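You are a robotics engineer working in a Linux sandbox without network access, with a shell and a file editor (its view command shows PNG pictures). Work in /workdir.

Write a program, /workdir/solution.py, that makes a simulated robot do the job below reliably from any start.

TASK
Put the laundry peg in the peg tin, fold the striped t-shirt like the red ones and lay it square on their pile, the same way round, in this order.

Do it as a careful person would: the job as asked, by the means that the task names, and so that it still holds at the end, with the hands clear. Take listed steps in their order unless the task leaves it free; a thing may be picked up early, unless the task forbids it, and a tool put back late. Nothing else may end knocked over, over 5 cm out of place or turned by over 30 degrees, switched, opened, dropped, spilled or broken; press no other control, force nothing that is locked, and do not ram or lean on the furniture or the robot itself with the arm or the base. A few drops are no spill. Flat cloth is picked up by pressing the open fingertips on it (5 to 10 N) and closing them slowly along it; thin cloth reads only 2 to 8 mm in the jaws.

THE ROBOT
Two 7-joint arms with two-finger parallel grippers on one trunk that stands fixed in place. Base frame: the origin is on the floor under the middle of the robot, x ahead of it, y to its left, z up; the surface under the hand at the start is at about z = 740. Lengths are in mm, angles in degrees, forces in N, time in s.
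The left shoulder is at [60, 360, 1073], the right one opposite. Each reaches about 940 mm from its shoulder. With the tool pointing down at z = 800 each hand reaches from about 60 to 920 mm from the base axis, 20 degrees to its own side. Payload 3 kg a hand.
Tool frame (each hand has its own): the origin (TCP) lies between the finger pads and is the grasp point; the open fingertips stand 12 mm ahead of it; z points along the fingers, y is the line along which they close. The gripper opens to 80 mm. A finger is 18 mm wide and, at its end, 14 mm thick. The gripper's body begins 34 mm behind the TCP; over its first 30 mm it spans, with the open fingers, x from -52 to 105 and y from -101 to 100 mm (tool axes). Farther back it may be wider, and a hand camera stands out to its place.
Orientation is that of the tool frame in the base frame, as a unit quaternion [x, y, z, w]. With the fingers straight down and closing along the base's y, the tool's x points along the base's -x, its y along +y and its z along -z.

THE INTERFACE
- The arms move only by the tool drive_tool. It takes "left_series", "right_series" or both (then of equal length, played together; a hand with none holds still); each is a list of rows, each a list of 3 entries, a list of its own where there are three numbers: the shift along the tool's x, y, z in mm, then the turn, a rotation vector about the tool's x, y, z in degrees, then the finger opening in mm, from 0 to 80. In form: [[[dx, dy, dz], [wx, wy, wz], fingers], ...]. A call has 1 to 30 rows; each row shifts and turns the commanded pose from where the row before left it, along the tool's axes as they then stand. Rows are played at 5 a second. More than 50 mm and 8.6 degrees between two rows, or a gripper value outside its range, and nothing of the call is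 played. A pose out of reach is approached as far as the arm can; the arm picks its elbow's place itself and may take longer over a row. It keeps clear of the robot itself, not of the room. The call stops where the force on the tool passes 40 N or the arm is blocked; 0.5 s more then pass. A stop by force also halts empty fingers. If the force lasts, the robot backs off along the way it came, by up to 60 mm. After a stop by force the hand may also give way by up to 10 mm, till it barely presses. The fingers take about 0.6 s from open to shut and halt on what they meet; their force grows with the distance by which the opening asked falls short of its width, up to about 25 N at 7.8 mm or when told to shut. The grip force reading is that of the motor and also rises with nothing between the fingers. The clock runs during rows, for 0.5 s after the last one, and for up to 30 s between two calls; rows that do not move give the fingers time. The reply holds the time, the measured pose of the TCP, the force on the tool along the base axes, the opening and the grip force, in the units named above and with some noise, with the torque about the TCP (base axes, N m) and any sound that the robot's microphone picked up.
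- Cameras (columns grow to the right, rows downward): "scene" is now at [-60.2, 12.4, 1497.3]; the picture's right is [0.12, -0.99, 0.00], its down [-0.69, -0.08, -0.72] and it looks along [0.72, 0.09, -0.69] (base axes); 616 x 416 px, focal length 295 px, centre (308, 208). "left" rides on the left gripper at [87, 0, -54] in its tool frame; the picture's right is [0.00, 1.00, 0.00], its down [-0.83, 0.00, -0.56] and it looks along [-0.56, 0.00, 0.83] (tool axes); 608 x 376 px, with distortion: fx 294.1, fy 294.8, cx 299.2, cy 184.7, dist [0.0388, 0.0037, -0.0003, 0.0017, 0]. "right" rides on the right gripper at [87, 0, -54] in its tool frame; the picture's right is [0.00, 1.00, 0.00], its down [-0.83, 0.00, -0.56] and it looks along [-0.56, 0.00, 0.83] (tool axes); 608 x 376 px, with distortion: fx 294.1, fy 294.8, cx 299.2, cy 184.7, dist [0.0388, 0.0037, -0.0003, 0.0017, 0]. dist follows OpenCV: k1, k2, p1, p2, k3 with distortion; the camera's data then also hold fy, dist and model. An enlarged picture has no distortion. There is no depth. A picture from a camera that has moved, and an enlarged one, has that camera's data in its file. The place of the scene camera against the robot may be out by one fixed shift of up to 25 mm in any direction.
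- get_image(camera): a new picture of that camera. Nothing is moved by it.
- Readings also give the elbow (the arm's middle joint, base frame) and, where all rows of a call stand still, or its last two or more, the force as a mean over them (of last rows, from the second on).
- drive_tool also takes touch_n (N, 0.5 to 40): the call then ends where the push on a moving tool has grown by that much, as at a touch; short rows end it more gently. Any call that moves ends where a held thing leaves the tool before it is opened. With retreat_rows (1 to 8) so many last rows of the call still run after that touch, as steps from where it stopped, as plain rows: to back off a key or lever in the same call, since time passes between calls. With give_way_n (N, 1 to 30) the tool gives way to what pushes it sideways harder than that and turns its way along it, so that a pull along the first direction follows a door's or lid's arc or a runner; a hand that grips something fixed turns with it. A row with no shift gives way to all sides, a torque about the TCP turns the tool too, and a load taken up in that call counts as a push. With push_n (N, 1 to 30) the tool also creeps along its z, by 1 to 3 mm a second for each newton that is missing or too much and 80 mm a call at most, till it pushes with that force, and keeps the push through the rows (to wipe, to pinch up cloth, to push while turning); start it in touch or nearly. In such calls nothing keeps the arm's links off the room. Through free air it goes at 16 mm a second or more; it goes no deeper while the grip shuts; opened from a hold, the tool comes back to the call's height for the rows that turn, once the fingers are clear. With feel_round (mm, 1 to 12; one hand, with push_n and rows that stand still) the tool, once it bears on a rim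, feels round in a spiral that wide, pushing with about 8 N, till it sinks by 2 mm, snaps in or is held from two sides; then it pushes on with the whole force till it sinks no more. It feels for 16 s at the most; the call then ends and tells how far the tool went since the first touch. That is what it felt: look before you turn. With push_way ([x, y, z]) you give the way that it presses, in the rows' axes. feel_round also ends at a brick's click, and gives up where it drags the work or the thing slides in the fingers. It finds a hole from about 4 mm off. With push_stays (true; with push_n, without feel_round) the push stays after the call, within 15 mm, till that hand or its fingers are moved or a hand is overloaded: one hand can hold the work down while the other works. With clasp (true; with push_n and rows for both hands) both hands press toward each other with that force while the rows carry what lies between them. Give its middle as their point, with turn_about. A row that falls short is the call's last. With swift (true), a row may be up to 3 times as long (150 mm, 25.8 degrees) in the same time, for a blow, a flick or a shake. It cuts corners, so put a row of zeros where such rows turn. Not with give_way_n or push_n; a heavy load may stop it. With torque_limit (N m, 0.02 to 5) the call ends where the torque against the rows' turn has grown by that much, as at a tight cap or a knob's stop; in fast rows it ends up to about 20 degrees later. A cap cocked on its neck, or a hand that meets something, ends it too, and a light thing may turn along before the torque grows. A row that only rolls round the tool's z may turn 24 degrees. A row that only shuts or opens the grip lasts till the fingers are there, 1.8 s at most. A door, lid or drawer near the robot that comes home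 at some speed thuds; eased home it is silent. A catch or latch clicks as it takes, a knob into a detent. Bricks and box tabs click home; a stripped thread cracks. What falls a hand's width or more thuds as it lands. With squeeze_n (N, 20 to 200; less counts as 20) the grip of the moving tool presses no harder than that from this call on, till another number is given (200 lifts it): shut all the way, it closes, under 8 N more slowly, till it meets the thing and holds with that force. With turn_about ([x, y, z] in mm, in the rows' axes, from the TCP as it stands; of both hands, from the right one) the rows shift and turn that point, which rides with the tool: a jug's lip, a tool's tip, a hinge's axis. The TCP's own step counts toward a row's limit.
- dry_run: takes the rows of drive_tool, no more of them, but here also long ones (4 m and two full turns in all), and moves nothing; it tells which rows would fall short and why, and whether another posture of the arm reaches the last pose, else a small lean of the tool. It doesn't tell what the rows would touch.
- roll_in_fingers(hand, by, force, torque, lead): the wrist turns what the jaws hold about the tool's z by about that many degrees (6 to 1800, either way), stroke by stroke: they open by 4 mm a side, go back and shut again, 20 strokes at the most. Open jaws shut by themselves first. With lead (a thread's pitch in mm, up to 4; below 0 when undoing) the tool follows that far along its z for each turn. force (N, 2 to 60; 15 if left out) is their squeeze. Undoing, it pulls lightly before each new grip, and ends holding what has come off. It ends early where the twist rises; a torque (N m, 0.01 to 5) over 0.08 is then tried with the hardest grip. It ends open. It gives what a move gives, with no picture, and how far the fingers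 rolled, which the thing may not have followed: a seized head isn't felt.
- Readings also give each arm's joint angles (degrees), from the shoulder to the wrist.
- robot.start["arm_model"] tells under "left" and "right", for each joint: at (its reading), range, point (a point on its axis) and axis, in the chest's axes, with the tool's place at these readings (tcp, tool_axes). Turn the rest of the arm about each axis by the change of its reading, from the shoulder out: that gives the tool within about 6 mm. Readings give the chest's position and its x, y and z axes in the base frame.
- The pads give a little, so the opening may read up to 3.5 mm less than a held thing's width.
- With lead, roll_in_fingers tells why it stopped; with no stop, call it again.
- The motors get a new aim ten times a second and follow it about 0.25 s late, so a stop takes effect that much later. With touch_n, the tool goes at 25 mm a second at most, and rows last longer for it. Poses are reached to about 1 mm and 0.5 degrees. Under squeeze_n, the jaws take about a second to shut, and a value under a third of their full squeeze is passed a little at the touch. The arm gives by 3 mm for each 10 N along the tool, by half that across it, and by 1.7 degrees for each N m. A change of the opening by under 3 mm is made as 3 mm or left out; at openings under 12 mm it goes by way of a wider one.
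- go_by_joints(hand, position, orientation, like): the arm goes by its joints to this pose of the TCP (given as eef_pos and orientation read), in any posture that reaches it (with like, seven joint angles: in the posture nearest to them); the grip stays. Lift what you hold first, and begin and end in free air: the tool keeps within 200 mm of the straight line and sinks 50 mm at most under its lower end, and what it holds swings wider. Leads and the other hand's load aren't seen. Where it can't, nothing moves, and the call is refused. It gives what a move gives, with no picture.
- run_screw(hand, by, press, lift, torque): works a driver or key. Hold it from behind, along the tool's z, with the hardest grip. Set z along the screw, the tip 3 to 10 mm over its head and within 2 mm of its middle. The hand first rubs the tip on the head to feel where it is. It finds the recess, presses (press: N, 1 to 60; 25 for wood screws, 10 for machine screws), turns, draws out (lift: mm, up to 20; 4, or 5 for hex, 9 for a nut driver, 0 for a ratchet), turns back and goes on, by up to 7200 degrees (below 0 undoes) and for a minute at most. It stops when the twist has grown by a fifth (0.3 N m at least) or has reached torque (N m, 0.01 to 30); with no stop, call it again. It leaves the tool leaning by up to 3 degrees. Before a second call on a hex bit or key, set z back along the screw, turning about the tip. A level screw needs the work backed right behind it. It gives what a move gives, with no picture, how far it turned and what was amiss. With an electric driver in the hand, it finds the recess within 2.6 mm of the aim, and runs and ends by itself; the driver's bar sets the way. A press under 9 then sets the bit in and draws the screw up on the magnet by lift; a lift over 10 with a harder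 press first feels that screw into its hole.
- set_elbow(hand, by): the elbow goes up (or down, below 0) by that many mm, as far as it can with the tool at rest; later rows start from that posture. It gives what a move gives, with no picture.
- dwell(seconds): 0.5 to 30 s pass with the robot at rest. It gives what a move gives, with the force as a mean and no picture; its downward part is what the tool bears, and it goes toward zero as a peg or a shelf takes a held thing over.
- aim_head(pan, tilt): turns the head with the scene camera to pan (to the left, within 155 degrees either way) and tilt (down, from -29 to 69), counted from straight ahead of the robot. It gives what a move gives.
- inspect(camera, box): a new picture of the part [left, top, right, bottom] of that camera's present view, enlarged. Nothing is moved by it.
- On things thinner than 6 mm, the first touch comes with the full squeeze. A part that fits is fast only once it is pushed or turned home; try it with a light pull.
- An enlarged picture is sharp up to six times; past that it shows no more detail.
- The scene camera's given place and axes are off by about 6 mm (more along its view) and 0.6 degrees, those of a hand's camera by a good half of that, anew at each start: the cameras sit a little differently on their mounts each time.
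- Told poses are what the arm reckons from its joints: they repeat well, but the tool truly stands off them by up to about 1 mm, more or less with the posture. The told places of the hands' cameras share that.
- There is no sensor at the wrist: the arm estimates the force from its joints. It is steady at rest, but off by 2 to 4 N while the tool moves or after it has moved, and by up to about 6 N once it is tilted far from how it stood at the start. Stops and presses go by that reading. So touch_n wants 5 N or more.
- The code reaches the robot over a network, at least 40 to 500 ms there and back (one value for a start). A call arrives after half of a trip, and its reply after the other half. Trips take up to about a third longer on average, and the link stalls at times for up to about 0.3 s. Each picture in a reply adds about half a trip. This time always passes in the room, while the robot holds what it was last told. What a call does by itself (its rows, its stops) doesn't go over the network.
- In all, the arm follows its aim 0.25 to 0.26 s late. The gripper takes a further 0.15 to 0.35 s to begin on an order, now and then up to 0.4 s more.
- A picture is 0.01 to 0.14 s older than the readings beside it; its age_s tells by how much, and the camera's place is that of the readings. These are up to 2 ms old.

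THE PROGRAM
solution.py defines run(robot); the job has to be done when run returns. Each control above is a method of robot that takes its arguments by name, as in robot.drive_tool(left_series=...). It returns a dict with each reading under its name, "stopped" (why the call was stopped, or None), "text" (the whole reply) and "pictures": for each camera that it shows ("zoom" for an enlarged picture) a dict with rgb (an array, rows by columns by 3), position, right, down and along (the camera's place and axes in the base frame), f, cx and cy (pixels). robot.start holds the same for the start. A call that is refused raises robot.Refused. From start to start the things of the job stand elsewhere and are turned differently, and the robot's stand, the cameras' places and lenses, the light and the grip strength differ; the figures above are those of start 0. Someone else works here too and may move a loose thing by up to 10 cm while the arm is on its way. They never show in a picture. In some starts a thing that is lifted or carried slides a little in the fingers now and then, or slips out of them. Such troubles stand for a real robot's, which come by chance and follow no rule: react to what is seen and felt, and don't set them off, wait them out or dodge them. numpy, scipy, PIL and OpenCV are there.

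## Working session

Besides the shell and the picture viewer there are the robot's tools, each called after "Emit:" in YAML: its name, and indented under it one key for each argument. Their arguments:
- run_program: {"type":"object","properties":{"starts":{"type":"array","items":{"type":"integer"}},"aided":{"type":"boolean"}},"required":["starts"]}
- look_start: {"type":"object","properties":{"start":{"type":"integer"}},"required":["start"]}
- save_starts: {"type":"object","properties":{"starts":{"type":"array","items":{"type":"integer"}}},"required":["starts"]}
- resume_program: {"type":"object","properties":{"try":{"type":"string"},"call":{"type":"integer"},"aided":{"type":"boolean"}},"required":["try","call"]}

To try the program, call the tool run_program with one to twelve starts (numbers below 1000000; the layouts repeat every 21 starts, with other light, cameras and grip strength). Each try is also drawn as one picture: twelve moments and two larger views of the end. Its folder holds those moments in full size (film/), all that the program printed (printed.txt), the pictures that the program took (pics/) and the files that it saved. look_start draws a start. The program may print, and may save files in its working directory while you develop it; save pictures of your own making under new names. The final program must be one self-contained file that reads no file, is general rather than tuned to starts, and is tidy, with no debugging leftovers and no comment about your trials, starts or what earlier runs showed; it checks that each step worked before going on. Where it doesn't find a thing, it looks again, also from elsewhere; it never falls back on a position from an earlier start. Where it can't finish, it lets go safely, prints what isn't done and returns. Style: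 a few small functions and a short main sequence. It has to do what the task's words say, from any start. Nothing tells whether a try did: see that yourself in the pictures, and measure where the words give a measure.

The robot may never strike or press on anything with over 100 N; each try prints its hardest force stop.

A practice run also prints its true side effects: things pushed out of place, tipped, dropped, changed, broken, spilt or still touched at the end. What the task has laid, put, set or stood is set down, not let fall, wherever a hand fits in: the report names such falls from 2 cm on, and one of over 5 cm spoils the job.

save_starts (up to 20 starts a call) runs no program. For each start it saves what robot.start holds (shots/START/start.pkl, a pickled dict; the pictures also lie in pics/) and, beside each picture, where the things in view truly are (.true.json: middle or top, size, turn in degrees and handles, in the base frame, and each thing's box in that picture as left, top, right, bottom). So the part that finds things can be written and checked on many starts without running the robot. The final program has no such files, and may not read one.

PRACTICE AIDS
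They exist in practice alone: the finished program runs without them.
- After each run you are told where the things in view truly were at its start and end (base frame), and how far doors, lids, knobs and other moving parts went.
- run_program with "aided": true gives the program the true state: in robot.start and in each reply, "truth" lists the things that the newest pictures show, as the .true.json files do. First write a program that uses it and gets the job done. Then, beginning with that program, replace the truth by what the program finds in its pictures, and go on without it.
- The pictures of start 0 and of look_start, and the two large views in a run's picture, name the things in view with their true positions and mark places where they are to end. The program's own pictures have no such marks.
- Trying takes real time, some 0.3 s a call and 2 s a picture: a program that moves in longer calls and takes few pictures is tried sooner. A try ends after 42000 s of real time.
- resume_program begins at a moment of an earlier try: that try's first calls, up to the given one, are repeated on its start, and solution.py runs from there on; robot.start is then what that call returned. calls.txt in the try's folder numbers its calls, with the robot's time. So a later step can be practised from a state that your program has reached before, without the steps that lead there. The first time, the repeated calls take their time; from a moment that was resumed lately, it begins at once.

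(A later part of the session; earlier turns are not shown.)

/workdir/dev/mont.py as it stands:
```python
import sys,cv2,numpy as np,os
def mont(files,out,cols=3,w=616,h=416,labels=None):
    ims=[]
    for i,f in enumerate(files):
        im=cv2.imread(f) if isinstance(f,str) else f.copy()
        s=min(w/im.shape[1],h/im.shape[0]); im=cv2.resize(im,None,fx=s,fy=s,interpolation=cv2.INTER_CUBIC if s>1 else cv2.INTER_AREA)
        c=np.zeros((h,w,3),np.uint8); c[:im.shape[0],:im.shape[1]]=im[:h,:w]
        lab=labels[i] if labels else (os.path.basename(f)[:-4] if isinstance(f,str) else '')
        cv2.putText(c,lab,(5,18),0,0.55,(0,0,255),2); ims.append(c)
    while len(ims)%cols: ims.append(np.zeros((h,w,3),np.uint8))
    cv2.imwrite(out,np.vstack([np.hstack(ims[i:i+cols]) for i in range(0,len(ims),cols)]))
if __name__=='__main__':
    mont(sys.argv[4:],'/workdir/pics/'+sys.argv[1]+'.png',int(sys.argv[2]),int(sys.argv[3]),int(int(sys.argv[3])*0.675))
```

Emit:
run_program:
  starts: [0,1,2,3,4,5,7,8,9,10,13,15]
  aided: true

```text
start 0: the program ran to its end; ended at 272 s after 119 calls; force stops 0; side effects: none; picture: runs/010_start0/film.png
truly, at the start (base frame, mm): laundry peg middle [622.0, -131.0, 748.0], turned -34.0 degrees; tin top [740.0, 400.0, 744.0], turned 0.0 degrees; striped t-shirt middle [801.0, 102.0, 762.0], its own corners (two of the hem, then the upper outer ends) [[752.0, 74.0, 743.0], [804.0, 108.0, 742.0], [839.0, 43.0, 741.0], [747.0, 212.0, 742.0]], the middle of its top edge [843.0, 141.0, 742.0], 22% lying open; folded red t-shirt middle [763.0, -341.0, 771.0], turned -64.0 degrees; folded red t-shirt middle [760.0, -341.0, 750.0], turned -67.0 degrees; peg tin middle [740.0, 400.0, 757.0], turned 0.0 degrees
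truly, at the end (base frame, mm): laundry peg middle [721.0, 397.0, 752.0], turned 0.0 degrees; tin top [740.0, 400.0, 744.0], turned 0.0 degrees; striped t-shirt middle [773.0, -327.0, 797.0], its own corners (two of the hem, then the upper outer ends) [[820.0, -278.0, 790.0], [829.0, -303.0, 783.0], [798.0, -334.0, 783.0], [787.0, -247.0, 804.0]], the middle of its top edge [861.0, -332.0, 816.0], 27% lying open
Tue Dec 29 11:48:18 2026
shirt: stopped in row 6 (right hand): the held thing left the tool; the commanded pose is now the measured one
pile [ 752. -342.  223.  182.   27.] laid [ 764. -345.  237.  223.   19.]
sim time 272.2

start 1: the program ran to its end; ended at 272 s after 121 calls; force stops 0; side effects: yd tee is still touched; picture: runs/010_start1/film.png
truly, at the start (base frame, mm): laundry peg middle [690.0, -282.0, 748.0], turned -3.0 degrees; tin top [740.0, 250.0, 744.0], turned 0.0 degrees; striped t-shirt middle [721.0, -50.0, 762.0], its own corners (two of the hem, then the upper outer ends) [[670.0, -72.0, 743.0], [725.0, -44.0, 742.0], [752.0, -112.0, 741.0], [679.0, 66.0, 742.0]], the middle of its top edge [767.0, -15.0, 742.0], 22% lying open; peg tin middle [740.0, 250.0, 757.0], turned 0.0 degrees; folded red t-shirt middle [835.0, -435.0, 771.0], turned -78.0 degrees; folded red t-shirt middle [834.0, -426.0, 750.0], turned -80.0 degrees
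truly, at the end (base frame, mm): laundry peg middle [723.0, 250.0, 752.0], turned 0.0 degrees; tin top [740.0, 250.0, 744.0], turned 0.0 degrees; striped t-shirt middle [669.0, 4.0, 1056.0], its own corners (two of the hem, then the upper outer ends) [[659.0, -170.0, 1033.0], [645.0, -178.0, 1081.0], [654.0, 159.0, 1137.0], [697.0, 15.0, 841.0]], the middle of its top edge [698.0, 160.0, 1060.0], 20% lying open
Tue Dec 29 11:47:18 2026
shirt: stopped in row 5 (left hand): the held thing left the tool; the commanded pose is now the measured one
TIME UP
sim time 271.7

start 2: the program ran to its end; ended at 259 s after 125 calls; force stops 0; side effects: none; picture: runs/010_start2/film.png
truly, at the start (base frame, mm): laundry peg middle [671.0, -228.0, 748.0], turned -78.0 degrees; tin top [740.0, 250.0, 744.0], turned 0.0 degrees; striped t-shirt middle [708.0, -57.0, 762.0], its own corners (two of the hem, then the upper outer ends) [[653.0, -63.0, 743.0], [714.0, -53.0, 742.0], [720.0, -126.0, 741.0], [703.0, 66.0, 742.0]], the middle of its top edge [763.0, -39.0, 742.0], 22% lying open; peg tin middle [740.0, 250.0, 757.0], turned 0.0 degrees; folded red t-shirt middle [773.0, -421.0, 771.0], turned -74.0 degrees; folded red t-shirt middle [771.0, -413.0, 750.0], turned -77.0 degrees
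truly, at the end (base frame, mm): laundry peg middle [721.0, 258.0, 752.0], turned 180.0 degrees; tin top [740.0, 251.0, 744.0], turned 0.0 degrees; striped t-shirt middle [665.0, 9.0, 770.0], its own corners (two of the hem, then the upper outer ends) [[642.0, -41.0, 764.0], [685.0, -49.0, 787.0], [619.0, 26.0, 749.0], [754.0, -60.0, 749.0]], the middle of its top edge [597.0, -22.0, 752.0], 18% lying open
Tue Dec 29 11:48:22 2026
shirt: the striped t-shirt is not in view
shirt: stopped in row 6 (left hand): the held thing left the tool; the commanded pose is now the measured one
Not done: the shirt is not folded on the pile
sim time 258.5

start 3: the program ran to its end; ended at 131 s after 65 calls; force stops 0; side effects: yd tin was pushed out of place; picture: runs/010_start3/film.png
truly, at the start (base frame, mm): laundry peg middle [604.0, -82.0, 748.0], turned 130.0 degrees; tin top [740.0, 350.0, 744.0], turned 0.0 degrees; striped t-shirt middle [737.0, 79.0, 762.0], its own corners (two of the hem, then the upper outer ends) [[695.0, 44.0, 743.0], [740.0, 86.0, 742.0], [785.0, 28.0, 741.0], [665.0, 179.0, 742.0]], the middle of its top edge [773.0, 125.0, 742.0], 22% lying open; peg tin middle [740.0, 350.0, 757.0], turned 0.0 degrees
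truly, at the end (base frame, mm): laundry peg middle [710.0, 274.0, 750.0], turned -160.0 degrees; tin top [716.0, 301.0, 744.0], turned 16.0 degrees; striped t-shirt middle [652.0, 228.0, 770.0], its own corners (two of the hem, then the upper outer ends) [[681.0, 220.0, 744.0], [601.0, 239.0, 742.0], [700.0, 148.0, 745.0], [650.0, 377.0, 741.0]], the middle of its top edge [736.0, 270.0, 797.0], 26% lying open
Tue Dec 29 11:47:18 2026
shirt: the striped t-shirt is not in view
shirt: it slipped out of the fingers
Not done: the shirt is not folded on the pile
sim time 130.8

start 4: the program ran to its end; ended at 270 s after 126 calls; force stops 0; side effects: yd tee is still touched; picture: runs/010_start4/film.png
truly, at the start (base frame, mm): laundry peg middle [663.0, -196.0, 748.0], turned -82.0 degrees; tin top [740.0, 350.0, 744.0], turned 0.0 degrees; striped t-shirt middle [689.0, 44.0, 762.0], its own corners (two of the hem, then the upper outer ends) [[636.0, 29.0, 743.0], [694.0, 49.0, 742.0], [711.0, -22.0, 741.0], [664.0, 165.0, 742.0]], the middle of its top edge [740.0, 72.0, 742.0], 22% lying open; folded red t-shirt middle [688.0, -373.0, 771.0], turned -90.0 degrees; folded red t-shirt middle [686.0, -371.0, 750.0], turned -92.0 degrees; peg tin middle [740.0, 350.0, 757.0], turned 0.0 degrees
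truly, at the end (base frame, mm): laundry peg middle [724.0, 351.0, 752.0], turned -180.0 degrees; tin top [740.0, 350.0, 744.0], turned 0.0 degrees; striped t-shirt middle [734.0, 20.0, 758.0], its own corners (two of the hem, then the upper outer ends) [[757.0, 203.0, 761.0], [735.0, 243.0, 764.0], [685.0, 13.0, 741.0], [643.0, -91.0, 743.0]], the middle of its top edge [790.0, -185.0, 746.0], 37% lying open; peg tin middle [740.0, 350.0, 757.0], turned 0.0 degrees
Tue Dec 29 11:48:26 2026
TIME UP
sim time 270.1

start 5: the program ran to its end; ended at 270 s after 125 calls; force stops 0; side effects: yd tee is still touched; picture: runs/010_start5/film.png
truly, at the start (base frame, mm): laundry peg middle [833.0, -294.0, 748.0], turned 168.0 degrees; tin top [790.0, 200.0, 744.0], turned 0.0 degrees; striped t-shirt middle [782.0, -70.0, 762.0], its own corners (two of the hem, then the upper outer ends) [[728.0, -84.0, 743.0], [787.0, -65.0, 742.0], [804.0, -136.0, 741.0], [758.0, 51.0, 742.0]], the middle of its top edge [833.0, -43.0, 742.0], 22% lying open; peg tin middle [790.0, 200.0, 757.0], turned 0.0 degrees; folded red t-shirt middle [788.0, -536.0, 771.0], turned -81.0 degrees; folded red t-shirt middle [788.0, -527.0, 750.0], turned -83.0 degrees
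truly, at the end (base frame, mm): laundry peg middle [773.0, 201.0, 752.0], turned -180.0 degrees; tin top [790.0, 200.0, 744.0], turned 0.0 degrees; striped t-shirt middle [728.0, 20.0, 770.0], its own corners (two of the hem, then the upper outer ends) [[725.0, -235.0, 746.0], [754.0, -32.0, 742.0], [737.0, 148.0, 747.0], [658.0, -54.0, 741.0]], the middle of its top edge [682.0, 169.0, 802.0], 31% lying open; peg tin middle [790.0, 200.0, 757.0], turned 0.0 degrees; folded red t-shirt middle [788.0, -527.0, 750.0], turned -83.0 degrees; folded red t-shirt middle [788.0, -536.0, 771.0], turned -81.0 degrees
Tue Dec 29 11:47:18 2026
shirt: it slipped out of the fingers
TIME UP
sim time 270.4

start 7: the program ran to its end; ended at 271 s after 134 calls; force stops 0; side effects: yd tee is still touched; picture: runs/010_start7/film.png
truly, at the start (base frame, mm): laundry peg middle [664.0, -202.0, 748.0], turned -179.0 degrees; tin top [740.0, 350.0, 744.0], turned 0.0 degrees; striped t-shirt middle [735.0, 8.0, 762.0], its own corners (two of the hem, then the upper outer ends) [[693.0, -28.0, 743.0], [737.0, 15.0, 742.0], [784.0, -41.0, 741.0], [659.0, 106.0, 741.0]], the middle of its top edge [768.0, 55.0, 742.0], 22% lying open; peg tin middle [740.0, 350.0, 757.0], turned 0.0 degrees; folded red t-shirt middle [741.0, -358.0, 771.0], turned -84.0 degrees; folded red t-shirt middle [741.0, -352.0, 750.0], turned -87.0 degrees
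truly, at the end (base frame, mm): laundry peg middle [736.0, 352.0, 752.0], turned -180.0 degrees; tin top [740.0, 350.0, 744.0], turned 0.0 degrees; striped t-shirt middle [699.0, -5.0, 752.0], its own corners (two of the hem, then the upper outer ends) [[735.0, -199.0, 817.0], [581.0, -129.0, 742.0], [655.0, 168.0, 741.0], [554.0, 25.0, 746.0]], the middle of its top edge [725.0, 180.0, 742.0], 45% lying open; folded red t-shirt middle [741.0, -358.0, 771.0], turned -84.0 degrees; folded red t-shirt middle [741.0, -352.0, 750.0], turned -87.0 degrees; peg tin middle [740.0, 350.0, 757.0], turned 0.0 degrees
Tue Dec 29 11:48:26 2026
shirt: it slipped out of the fingers
TIME UP
sim time 271.4

start 8: the program ran to its end; ended at 186 s after 99 calls; force stops 0; side effects: none; picture: runs/010_start8/film.png
truly, at the start (base frame, mm): laundry peg middle [830.0, -319.0, 748.0], turned -166.0 degrees; tin top [740.0, 150.0, 744.0], turned 0.0 degrees; striped t-shirt middle [753.0, -155.0, 762.0], its own corners (two of the hem, then the upper outer ends) [[704.0, -183.0, 743.0], [756.0, -149.0, 742.0], [790.0, -214.0, 741.0], [699.0, -44.0, 742.0]], the middle of its top edge [795.0, -117.0, 742.0], 22% lying open; peg tin middle [740.0, 150.0, 757.0], turned 0.0 degrees
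truly, at the end (base frame, mm): laundry peg middle [721.0, 150.0, 752.0], turned 180.0 degrees; tin top [740.0, 151.0, 744.0], turned -1.0 degrees; striped t-shirt middle [677.0, -128.0, 766.0], its own corners (two of the hem, then the upper outer ends) [[637.0, -156.0, 775.0], [594.0, -114.0, 749.0], [610.0, -181.0, 741.0], [744.0, -166.0, 741.0]], the middle of its top edge [704.0, -111.0, 742.0], 16% lying open
Tue Dec 29 11:47:18 2026
shirt: it slipped out of the fingers
shirt: it slipped out of the fingers
Not done: the shirt is not folded on the pile
sim time 186.3

start 9: the program ran to its end; ended at 139 s after 70 calls; force stops 0; side effects: none; picture: runs/010_start9/film.png
truly, at the start (base frame, mm): laundry peg middle [794.0, -301.0, 748.0], turned -29.0 degrees; tin top [740.0, 250.0, 744.0], turned 0.0 degrees; striped t-shirt middle [702.0, -75.0, 762.0], its own corners (two of the hem, then the upper outer ends) [[653.0, -102.0, 743.0], [706.0, -69.0, 742.0], [739.0, -135.0, 741.0], [652.0, 37.0, 742.0]], the middle of its top edge [746.0, -38.0, 742.0], 22% lying open; peg tin middle [740.0, 250.0, 757.0], turned 0.0 degrees
truly, at the end (base frame, mm): laundry peg middle [741.0, 251.0, 752.0], turned 2.0 degrees; tin top [740.0, 250.0, 744.0], turned 0.0 degrees; striped t-shirt middle [660.0, -48.0, 772.0], its own corners (two of the hem, then the upper outer ends) [[641.0, -55.0, 743.0], [661.0, 45.0, 742.0], [619.0, -50.0, 741.0], [684.0, -94.0, 741.0]], the middle of its top edge [703.0, -66.0, 742.0], 14% lying open
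Tue Dec 29 11:48:25 2026
shirt: stopped in row 6 (left hand): the held thing left the tool; the commanded pose is now the measured one
shirt: stopped in row 12 (left hand): the held thing left the tool; the commanded pose is now the measured one
Not done: the shirt is not folded on the pile
sim time 139.2

start 10: the program ran to its end; ended at 276 s after 130 calls; force stops 0; side effects: yd tee is still touched; picture: runs/010_start10/film.png
truly, at the start (base frame, mm): laundry peg middle [578.0, -136.0, 748.0], turned 104.0 degrees; tin top [740.0, 300.0, 744.0], turned 0.0 degrees; striped t-shirt middle [762.0, -1.0, 762.0], its own corners (two of the hem, then the upper outer ends) [[725.0, -42.0, 743.0], [763.0, 6.0, 742.0], [817.0, -44.0, 741.0], [675.0, 87.0, 742.0]], the middle of its top edge [790.0, 50.0, 742.0], 22% lying open; peg tin middle [740.0, 300.0, 757.0], turned 0.0 degrees
truly, at the end (base frame, mm): laundry peg middle [723.0, 298.0, 752.0], turned -180.0 degrees; tin top [740.0, 300.0, 744.0], turned 0.0 degrees; striped t-shirt middle [657.0, -111.0, 768.0], its own corners (two of the hem, then the upper outer ends) [[716.0, 126.0, 741.0], [658.0, 28.0, 747.0], [708.0, -218.0, 741.0], [612.0, -33.0, 766.0]], the middle of its top edge [635.0, -246.0, 856.0], 30% lying open; peg tin middle [740.0, 300.0, 757.0], turned 0.0 degrees; folded red t-shirt middle [842.0, -395.0, 771.0], turned -92.0 degrees; folded red t-shirt middle [841.0, -394.0, 750.0], turned -95.0 degrees
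Tue Dec 29 11:47:18 2026
TIME UP
sim time 276.1

start 13: the program ran to its end; ended at 271 s after 137 calls; force stops 0; side effects: yd tee is still touched; picture: runs/010_start13/film.png
truly, at the start (base frame, mm): laundry peg middle [761.0, -152.0, 748.0], turned -54.0 degrees; tin top [740.0, 350.0, 744.0], turned 0.0 degrees; striped t-shirt middle [767.0, 52.0, 762.0], its own corners (two of the hem, then the upper outer ends) [[716.0, 30.0, 743.0], [771.0, 58.0, 742.0], [798.0, -10.0, 741.0], [725.0, 168.0, 742.0]], the middle of its top edge [813.0, 87.0, 742.0], 22% lying open; peg tin middle [740.0, 350.0, 757.0], turned 0.0 degrees; folded red t-shirt middle [813.0, -328.0, 771.0], turned -74.0 degrees; folded red t-shirt middle [812.0, -320.0, 750.0], turned -77.0 degrees
truly, at the end (base frame, mm): laundry peg middle [721.0, 345.0, 752.0], turned 0.0 degrees; tin top [740.0, 350.0, 744.0], turned 0.0 degrees; striped t-shirt middle [675.0, 59.0, 1042.0], its own corners (two of the hem, then the upper outer ends) [[658.0, -115.0, 1195.0], [724.0, -112.0, 938.0], [702.0, 145.0, 802.0], [654.0, 177.0, 1114.0]], the middle of its top edge [681.0, 240.0, 1046.0], 16% lying open
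Tue Dec 29 11:48:26 2026
peg: it slipped out of the fingers
shirt: it slipped out of the fingers
TIME UP
sim time 271.1

start 15: the program ran to its end; ended at 207 s after 98 calls; force stops 0; side effects: none; picture: runs/010_start15/film.png
truly, at the start (base frame, mm): laundry peg middle [836.0, -242.0, 748.0], turned 15.0 degrees; tin top [740.0, 300.0, 744.0], turned 0.0 degrees; striped t-shirt middle [737.0, -70.0, 762.0], its own corners (two of the hem, then the upper outer ends) [[698.0, -109.0, 743.0], [739.0, -63.0, 742.0], [789.0, -117.0, 741.0], [657.0, 23.0, 742.0]], the middle of its top edge [768.0, -21.0, 742.0], 22% lying open; folded red t-shirt middle [798.0, -439.0, 771.0], turned -78.0 degrees; folded red t-shirt middle [797.0, -430.0, 750.0], turned -81.0 degrees; peg tin middle [740.0, 300.0, 757.0], turned 0.0 degrees
truly, at the end (base frame, mm): laundry peg middle [722.0, 298.0, 752.0], turned 0.0 degrees; tin top [740.0, 300.0, 744.0], turned 0.0 degrees; striped t-shirt middle [654.0, 29.0, 763.0], its own corners (two of the hem, then the upper outer ends) [[651.0, -67.0, 742.0], [663.0, -14.0, 800.0], [645.0, 42.0, 744.0], [594.0, -76.0, 749.0]], the middle of its top edge [732.0, 54.0, 746.0], 20% lying open
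Tue Dec 29 11:47:18 2026
shirt: stopped in row 10 (right hand): the held thing left the tool; the commanded pose is now the measured one
shirt: it slipped out of the fingers
Not done: the shirt is not folded on the pile
sim time 206.9
```

Emit:
resume_program:
  try: "009_start0"
  call: 5
  aided: true

```text
start 0: the program ran to its end; ended at 8 s after 0 calls; force stops 0; side effects: none; picture: runs/011_start0/film.png
truly, at the start (base frame, mm): laundry peg middle [622.0, -131.0, 748.0], turned -34.0 degrees; tin top [740.0, 400.0, 744.0], turned 0.0 degrees; striped t-shirt middle [801.0, 102.0, 762.0], its own corners (two of the hem, then the upper outer ends) [[752.0, 74.0, 743.0], [804.0, 108.0, 742.0], [839.0, 43.0, 741.0], [747.0, 212.0, 742.0]], the middle of its top edge [843.0, 141.0, 742.0], 22% lying open; folded red t-shirt middle [763.0, -341.0, 771.0], turned -64.0 degrees; folded red t-shirt middle [760.0, -341.0, 750.0], turned -67.0 degrees; peg tin middle [740.0, 400.0, 757.0], turned 0.0 degrees
truly, at the end (base frame, mm): laundry peg middle [622.0, -131.0, 748.0], turned -34.0 degrees; tin top [740.0, 400.0, 744.0], turned 0.0 degrees; striped t-shirt middle [801.0, 102.0, 762.0], its own corners (two of the hem, then the upper outer ends) [[752.0, 74.0, 743.0], [804.0, 108.0, 742.0], [839.0, 43.0, 741.0], [747.0, 212.0, 742.0]], the middle of its top edge [843.0, 141.0, 742.0], 22% lying open
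tiny Tue Dec 29 13:44:52 2026 ['stopped', 'text', 'time_s', 'left_eef_pos', 'left_orientation', 'left_contact_force', 'left_moment', 'left_width', 'left_grasp_force', 'left_joint angles', 'left_elbow', 'right_eef_pos', 'right_orientation', 'right_contact_force', 'right_moment', 'right_width', 'right_grasp_force', 'right_joint angles', 'right_elbow', "left joints allow a turn about the tool's z of", "right joints allow a turn about the tool's z of", 'chest position', 'chest axes', 'head pan, tilt', 'truth', 'pictures', 'arm_model'] /workdir/runs/011_start0
sim time 0.0
```

```bash
cd /workdir && cat dev/short.py && python3 dev/short.py runs/010_start0/log.txt | cut -c1-230 | tail -120
```

```text
import sys,re
for line in open(sys.argv[1]):
    s=line.rstrip()
    s=re.sub(r'\.00','',s); s=re.sub(r'stopped in row (\d+) \((\w+) hand\): (the \w+ \w+ \w+ \w+ \w+).*',r'STOP\1 \2 \3',s)
    s=re.sub(r' r\d+ ',' ',s); s=s.replace(', ',',').replace('swift','sw')
    s=re.sub(r'^ +',lambda m:' '*(len(m.group())//2),s)
    print(s[:200])
  #53 t108.6 touch_n L[669,272,1214] F[0,-4,0] w2.0 g25 R[670,-225,1216] F[0,4,1] w4.0 g25 STOP8 left the force on the tool changed
   truth (672,-17,1134) ((703,39,1041),(685,253,1192),(680,79,966),(666,-278,1179)) neck (661,-155,1054) open 0.18 top 1219 {c:((681,-280,1181),(669,278,1202),(669,278,1202),(666,-278,1179))}
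   view v13_hang_taut
 < hang_taut Hang(span 497 mis 0.28 [[148,0],[-162,295]] depth 250 front True)
 < next_grip (left,[278.5,244.1],[3.5,17.0])
 > regrip . . Hang(span 497 mis 0.28 [[148,0],[-162,295]] depth 250 front True) left [278.5,244.1] [3.5,17.0]
  #55 t112.7 L[796,262,826] F[2,-1,1] w2.0 g26 R[794,-215,826] F[0,3,1] w4.0 g25
  #56 t114.6 R[795,-215,884] F[-1,2,2] w32.0 g0
  #57 t116.9 sw R[630,-17,1014] F[-1,2,2] w79.6 g0
   truth (750,29,752) ((682,66,742),(805,252,793),(568,85,749),(856,-152,745)) neck (694,-132,742) open 0.51 top 821 {c:((722,-159,744),(867,-147,743),(797,269,814),(564,95,746))}
   view v14_regrip
  #59 t119.2 sw R[600,12,763] F[0,0,1] w31.7 g0
  #60 t122.4 push_n R[600,12,755] F[0,1,8] w2.3 g25
 > hang_taut . .
  #61 t126.3 L[668,186,1216] F[0,1,0] w2.0 g25 R[668,-138,1212] F[1,1,0] w2.2 g25
  #62 t128.8 touch_n L[669,217,1215] F[-1,-4,1] w2.0 g25 R[668,-170,1214] F[0,3,0] w2.2 g25 STOP5 left the force on the tool changed
   truth (671,-6,1053) ((670,181,931),(681,220,1182),(647,-134,1150),(708,-79,814)) neck (670,-188,1037) open 0.17 top 1211 {c:((662,-191,998),(696,-193,1086),(683,220,1193),(650,203,1110))}
   view v15_hang_taut
 < hang_taut Hang(span 388 mis 0.21 [[166,0],[136,394]] depth 376 front False)
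 < sleeve_hand right
 < sleeve_hand right
 > lay_across . . right
  #64 t134.6 L[496,228,772] F[1,-2,0] w2.0 g25 R[473,-148,770] F[1,4,2] w2.2 g25
  > fold_side . Lie([627.6,244.5],-90.0) {l:[137.0,18.0],r:[160.0,389.7]} 1 (94,94)
    truth (626,4,744) ((756,194,751),(515,232,753),(454,-115,701),(866,-84,753)) neck (629,-194,745) open 0.84 top 772 {c:((838,-108,742),(762,191,742),(495,234,760),(475,-162,750))}
   #66 t138.8 L[599,226,865] F[0,-1,-1] w20.0 g0 R[623,-146,866] F[-2,0,0] w20.2 g0
 #67 t141.1 sw L[603,25,1208] F[-1,1,1] w79.7 g0 R[469,-424,1021] F[1,0,0] w79.7 g0
  truth (642,12,747) ((757,195,751),(555,235,749),(514,-86,748),(863,-87,753)) neck (621,-186,743) open 0.70 top 772 {c:((576,-187,753),(871,-80,743),(747,200,748),(532,240,752))}
  view v16_fold_sides
 < fit_shirt Lie([690.6,216.4],267.9)
 < far_side_open False
 > pinch_corner . . .
  #69 t143.9 sw L[472,474,1018] F[0,1,3] w79.7 g0
  #70 t146.9 sw R[548,219,771] F[1,1,1] w36.2 g0
  #71 t150.7 push_n R[549,219,759] F[2,0,6] w3.2 g15
 < pinch_corner (right,[545.5,219.5])
 > take_far_corner . . right
  #72 t154.4 sw L[470,474,1019] F[1,0,1] w79.7 g0 R[655,85,1296] F[1,0,-2] w3.1 g15
  #73 t158.9 R[656,-244,884] F[0,3,2] w3.1 g15
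  #74 t161.6 sw L[654,88,1012] F[2,0,0] w79.7 g0
   truth (659,-41,772) ((599,-150,744),(655,-230,870),(721,-24,753),(623,202,752)) neck (728,42,742) open 0.35 top 886 {c:((664,-254,869),(653,181,745),(612,201,753),(644,-254,857))}
   view v17_take_far_corner
  #76 t164.7 sw L[618,187,762] F[0,1,0] w31.7 g0
  #77 t171.4 push_n L[619,186,755] F[0,0,7] w4.7 g6
 > hang_taut . .
  #78 t175.2 L[672,248,1211] F[-1,0,0] w4.1 g6 R[670,-199,1214] F[-1,1,2] w3.1 g15
  #79 t178.4 touch_n L[670,297,1214] F[1,-4,1] w4.1 g5 R[669,-248,1216] F[-1,5,1] w2.9 g25 STOP6 right the force on the tool changed
   truth (670,13,1126) ((647,-14,1034),(669,-235,1201),(678,-98,944),(670,304,1205)) neck (662,129,1014) open 0.17 top 1218 {c:((676,-257,1200),(668,310,1205),(668,310,1205),(658,-250,1192))}
   view v18_hang_taut
 < hang_taut Hang(span 545 mis 0.26 [[236,344],[-148,30]] depth 278 front False)
 < next_grip (right,[325.4,252.2],[-1.7,18.1])
 > regrip . . Hang(span 545 mis 0.26 [[236,344],[-148,30]] depth 278 front False) right [325.4,252.2] [-1.7,18.1]
  #81 t182.5 L[802,286,827] F[1,-3,2] w4.1 g6 R[802,-235,827] F[0,2,1] w2.9 g25
  #82 t184.4 L[802,286,886] F[2,0,2] w32.2 g0
  #83 t186.2 sw L[629,-14,1013] F[0,0,0] w79.9 g0
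   truth (751,-21,749) ((654,-26,747),(802,-224,811),(568,-118,749),(769,190,758)) neck (654,114,742) open 0.58 top 827 {c:((810,-247,810),(820,206,760),(681,164,742),(570,-129,749))}
   view v19_regrip
  #85 t189.4 sw L[587,-35,762] F[0,1,2] w31.9 g0
  #86 t192.1 push_n L[588,-35,754] F[0,2,7] w2.3 g25
 > hang_taut . .
  #87 t195.4 L[673,173,1213] F[0,0,0] w2.3 g25 R[670,-123,1214] F[-2,2,1] w2.9 g25
  #88 t197.9 touch_n L[671,206,1213] F[0,-3,2] w2.3 g25 R[670,-156,1215] F[1,5,1] w2.9 g25 STOP5 right the force on the tool changed
   truth (676,46,1059) ((690,-174,950),(670,-143,1201),(643,161,1141),(698,127,812)) neck (690,232,1053) open 0.13 top 1217 {c:((655,-160,1200),(690,-174,950),(703,243,1097),(667,229,1003))}
   view v20_hang_taut
 < hang_taut Hang(span 362 mis 0.17 [[162,350],[154,18]] depth 404 front True)
 < sleeve_hand left
 < sleeve_hand left
 > lay_across . . left
  #90 t203.9 L[474,198,772] F[0,0,1] w2.2 g25 R[497,-155,771] F[0,2,0] w2.9 g25
  > fold_side . Lie([627.6,-170.0],90.0) {r:[137.0,18.0],l:[160.0,364.2]} -1 (94,94)
    truth (622,53,743) ((753,-162,750),(496,-142,756),(445,156,695),(869,169,747)) neck (614,246,742) open 0.86 top 773 {c:((483,-158,754),(761,-163,742),(869,169,747),(474,211,760))}
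   #92 t208.0 L[622,194,866] F[-1,-1,0] w20.2 g0 R[599,-153,866] F[-2,1,0] w19.8 g0
 #93 t210.2 sw L[602,22,1207] F[2,0,1] w79.7 g0 R[470,-426,1020] F[0,1,0] w79.7 g0
  truth (639,47,746) ((757,-164,750),(563,-158,771),(505,140,735),(865,172,746)) neck (608,237,742) open 0.72 top 781 {c:((764,-165,742),(873,163,747),(557,245,742),(550,-155,761))}
  view v21_fold_sides
 < fit_shirt Lie([608.8,-166.7],88.6)
 < far_side_open True
 < near_fold ([74.5,102.7],14.19)
 > pinch_far_side . Lie([608.8,-166.7],88.6)
  #95 t213.5 sw L[792,187,762] F[1,0,0] w27.7 g0 R[762,-153,763] F[1,2,2] w27.5 g0
  #96 t215.9 push_n L[779,188,754] F[0,0,7] w3.6 g14 R[748,-153,756] F[0,1,2] w2.2 g25
 < pinch_far_side {l:[160.0,358.0],r:[137.0,18.0]}
 > fold_side . Lie([608.8,-166.7],88.6) {l:[160.0,358.0],r:[137.0,18.0]} 1 [111.4,83.1]
  #97 t219.9 L[611,192,862] F[-2,0,1] w20.2 g0 R[671,-150,866] F[2,-1,1] w20.2 g0
< fold_sides 88.64
> fold_in_half . . 88.64
 #98 t222.1 sw L[628,25,1172] F[1,0,0] w79.6 g0 R[471,-425,1021] F[0,1,1] w79.9 g0
  truth (618,47,748) ((696,-163,754),(563,-158,770),(505,139,735),(705,195,756)) neck (604,239,742) open 0.53 top 781 {c:((556,-164,766),(730,-163,742),(704,239,745),(533,222,751))}
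  view v22_fold_in_half
 < outline_of ([622.2,38.4],421.80,201.01,92.05)
 #100 t223.8 sw R[470,-426,1019] F[0,0,2] w79.9 g0
 #101 t226.6 sw L[630,-156,768] F[1,-2,0] w79.6 g0
 #102 t231.8 push_n L[630,-156,755] F[0,2,8] w4.7 g25
 #103 t235.4 L[618,208,777] F[0,0,1] w4.7 g25
 #104 t237.8 push_n L[618,208,772] F[-1,0,3] w79.6 g0
 #105 t239.3 L[617,207,882] F[1,0,-1] w79.6 g0
< fold_in_half 92.05
> lay_on_pile . . 92.05
 > find_pile . .
  #106 t242.2 sw L[470,474,1021] F[1,0,1] w79.6 g0 R[751,-346,1070] F[-2,1,1] w79.9 g0
   truth (616,142,754) ((636,181,773),(649,106,771),(505,148,734),(708,200,753)) neck (607,245,742) open 0.26 top 797 {c:((525,53,757),(708,73,752),(708,243,745),(533,230,752))}
   view v23_find_pile
  < find_box ([752.3,-341.6],222.71,181.57,26.57)
 < find_pile ([752.3,-341.6],222.71,181.57,26.57)
 #108 t245.0 sw L[638,24,1070] F[2,-1,-1] w79.6 g0 R[470,-426,1021] F[1,2,-2] w79.9 g0
  truth (616,142,754) ((636,181,773),(649,106,771),(505,148,734),(708,200,753)) neck (607,245,742) open 0.26 top 797 {c:((525,53,757),(708,73,752),(708,243,745),(533,230,752))}
  view v24_lay_on_pile
 < outline_of ([618.6,148.5],204,194,90)
 #110 t247.5 sw L[469,475,1020] F[0,0,0] w79.6 g0
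 #111 t250.2 sw R[698,61,778] F[-1,0,3] w56.0 g0
 #112 t254.6 push_n R[699,61,764] F[-1,-1,6] w3.8 g25
 #113 t261.9 R[885,-380,1076] F[0,2,0] w3.6 g25
  truth (886,-362,912) ((901,-298,883),(831,-302,783),(800,-336,788),(952,-343,919)) neck (923,-348,841) open 0.13 top 1073 {c:((830,-453,839),(981,-369,880),(939,-301,889),(793,-345,788))}
 #115 t266.1 R[639,-309,808] F[0,1,1] w3.4 g25
 #116 t267.8 R[637,-309,918] F[0,2,1] w31.3 g0
 #117 t269.8 sw L[470,475,1020] F[0,1,1] w79.6 g0 R[742,-342,1069] F[-1,0,-1] w79.9 g0
  truth (773,-327,797) ((820,-278,790),(829,-303,783),(798,-334,783),(787,-247,804)) neck (861,-332,816) open 0.27 top 824 {c:((811,-457,771),(889,-370,815),(807,-215,788),(631,-293,796))}
  view v25_lay_on_pile
 < outline_of ([764.2,-345.4],237.36,223.13,19.06)
#119 t272.2 sw L[379,520,1100] F[0,0,1] w79.6 g0 R[380,-520,1101] F[1,0,0] w79.9 g0
```

View /workdir/runs/010_start0/film.png

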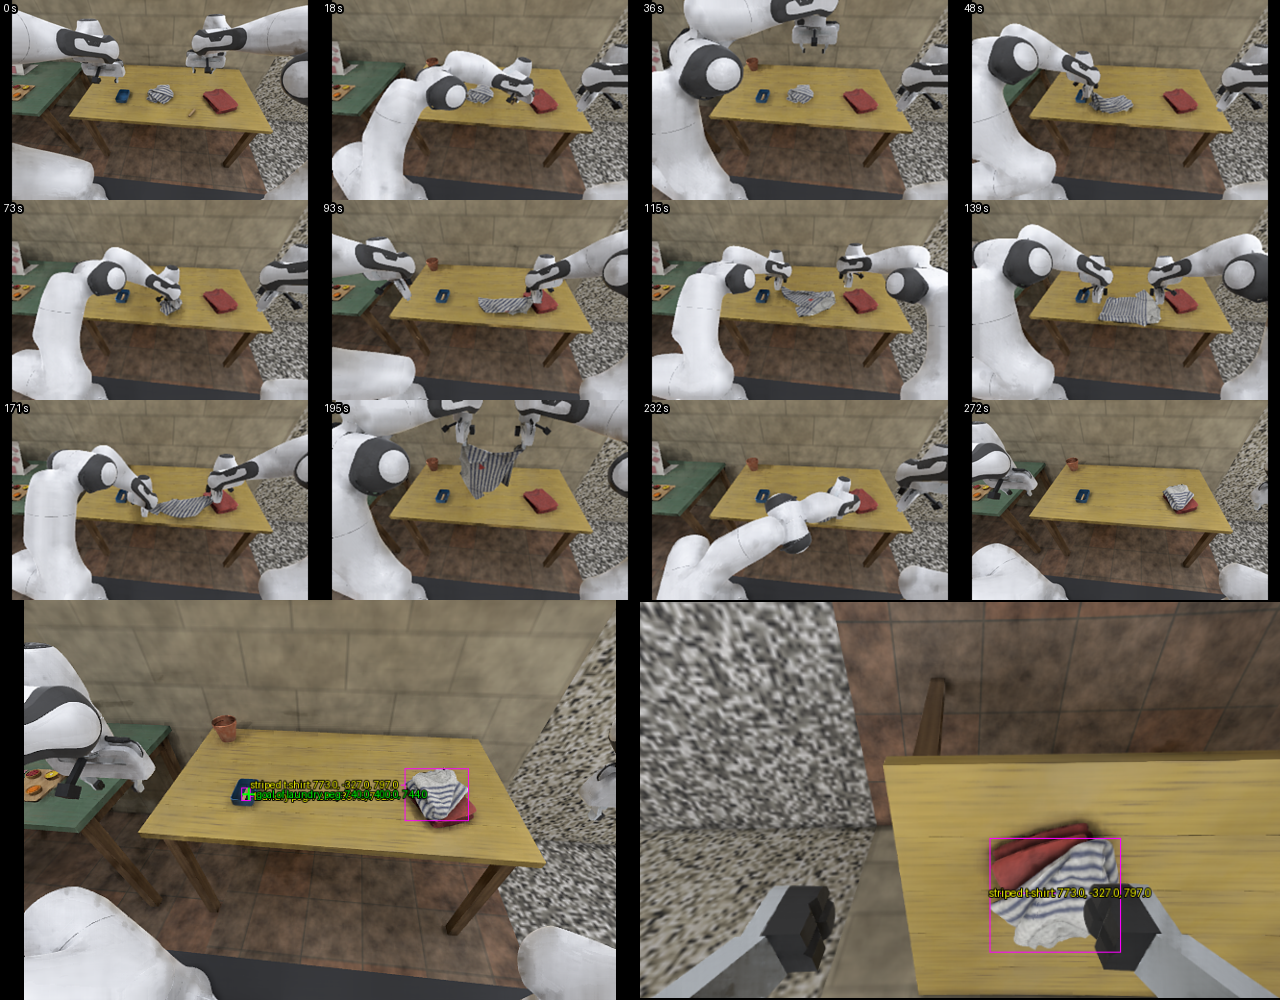

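```bash
cd /workdir && ls runs/010_start0/*.png && python3 dev/mont.py m1 3 520 runs/010_start0/v15z* runs/010_start0/v16_*.png runs/010_start0/v20_*.png runs/010_start0/v20z* runs/010_start0/v21_*.png runs/010_start0/v22_*.png runs/010_start0/v24_*.png runs/010_start0/v24z* runs/010_start0/v25_*.png
```

```text
runs/010_start0/film.png
runs/010_start0/v01_.png
runs/010_start0/v02_.png
runs/010_start0/v03_seek_peg.png
runs/010_start0/v04_pick_peg.png
runs/010_start0/v05_pick_peg.png
runs/010_start0/v06_bring_peg_to_tin.png
runs/010_start0/v07_bring_peg_to_tin.png
runs/010_start0/v08_peg_in_tin.png
runs/010_start0/v09_.png
runs/010_start0/v10_take_far_corner.png
runs/010_start0/v11_.png
runs/010_start0/v12_take_far_corner.png
runs/010_start0/v13_hang_taut.png
runs/010_start0/v14_regrip.png
runs/010_start0/v15_hang_taut.png
runs/010_start0/v15z_laid64.png
runs/010_start0/v16_fold_sides.png
runs/010_start0/v17_take_far_corner.png
runs/010_start0/v18_hang_taut.png
runs/010_start0/v19_regrip.png
runs/010_start0/v20_hang_taut.png
runs/010_start0/v20z_laid90.png
runs/010_start0/v21_fold_sides.png
runs/010_start0/v22_fold_in_half.png
runs/010_start0/v23_find_pile.png
runs/010_start0/v24_lay_on_pile.png
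runs/010_start0/v24z_peek113.png
runs/010_start0/v25_lay_on_pile.png
```

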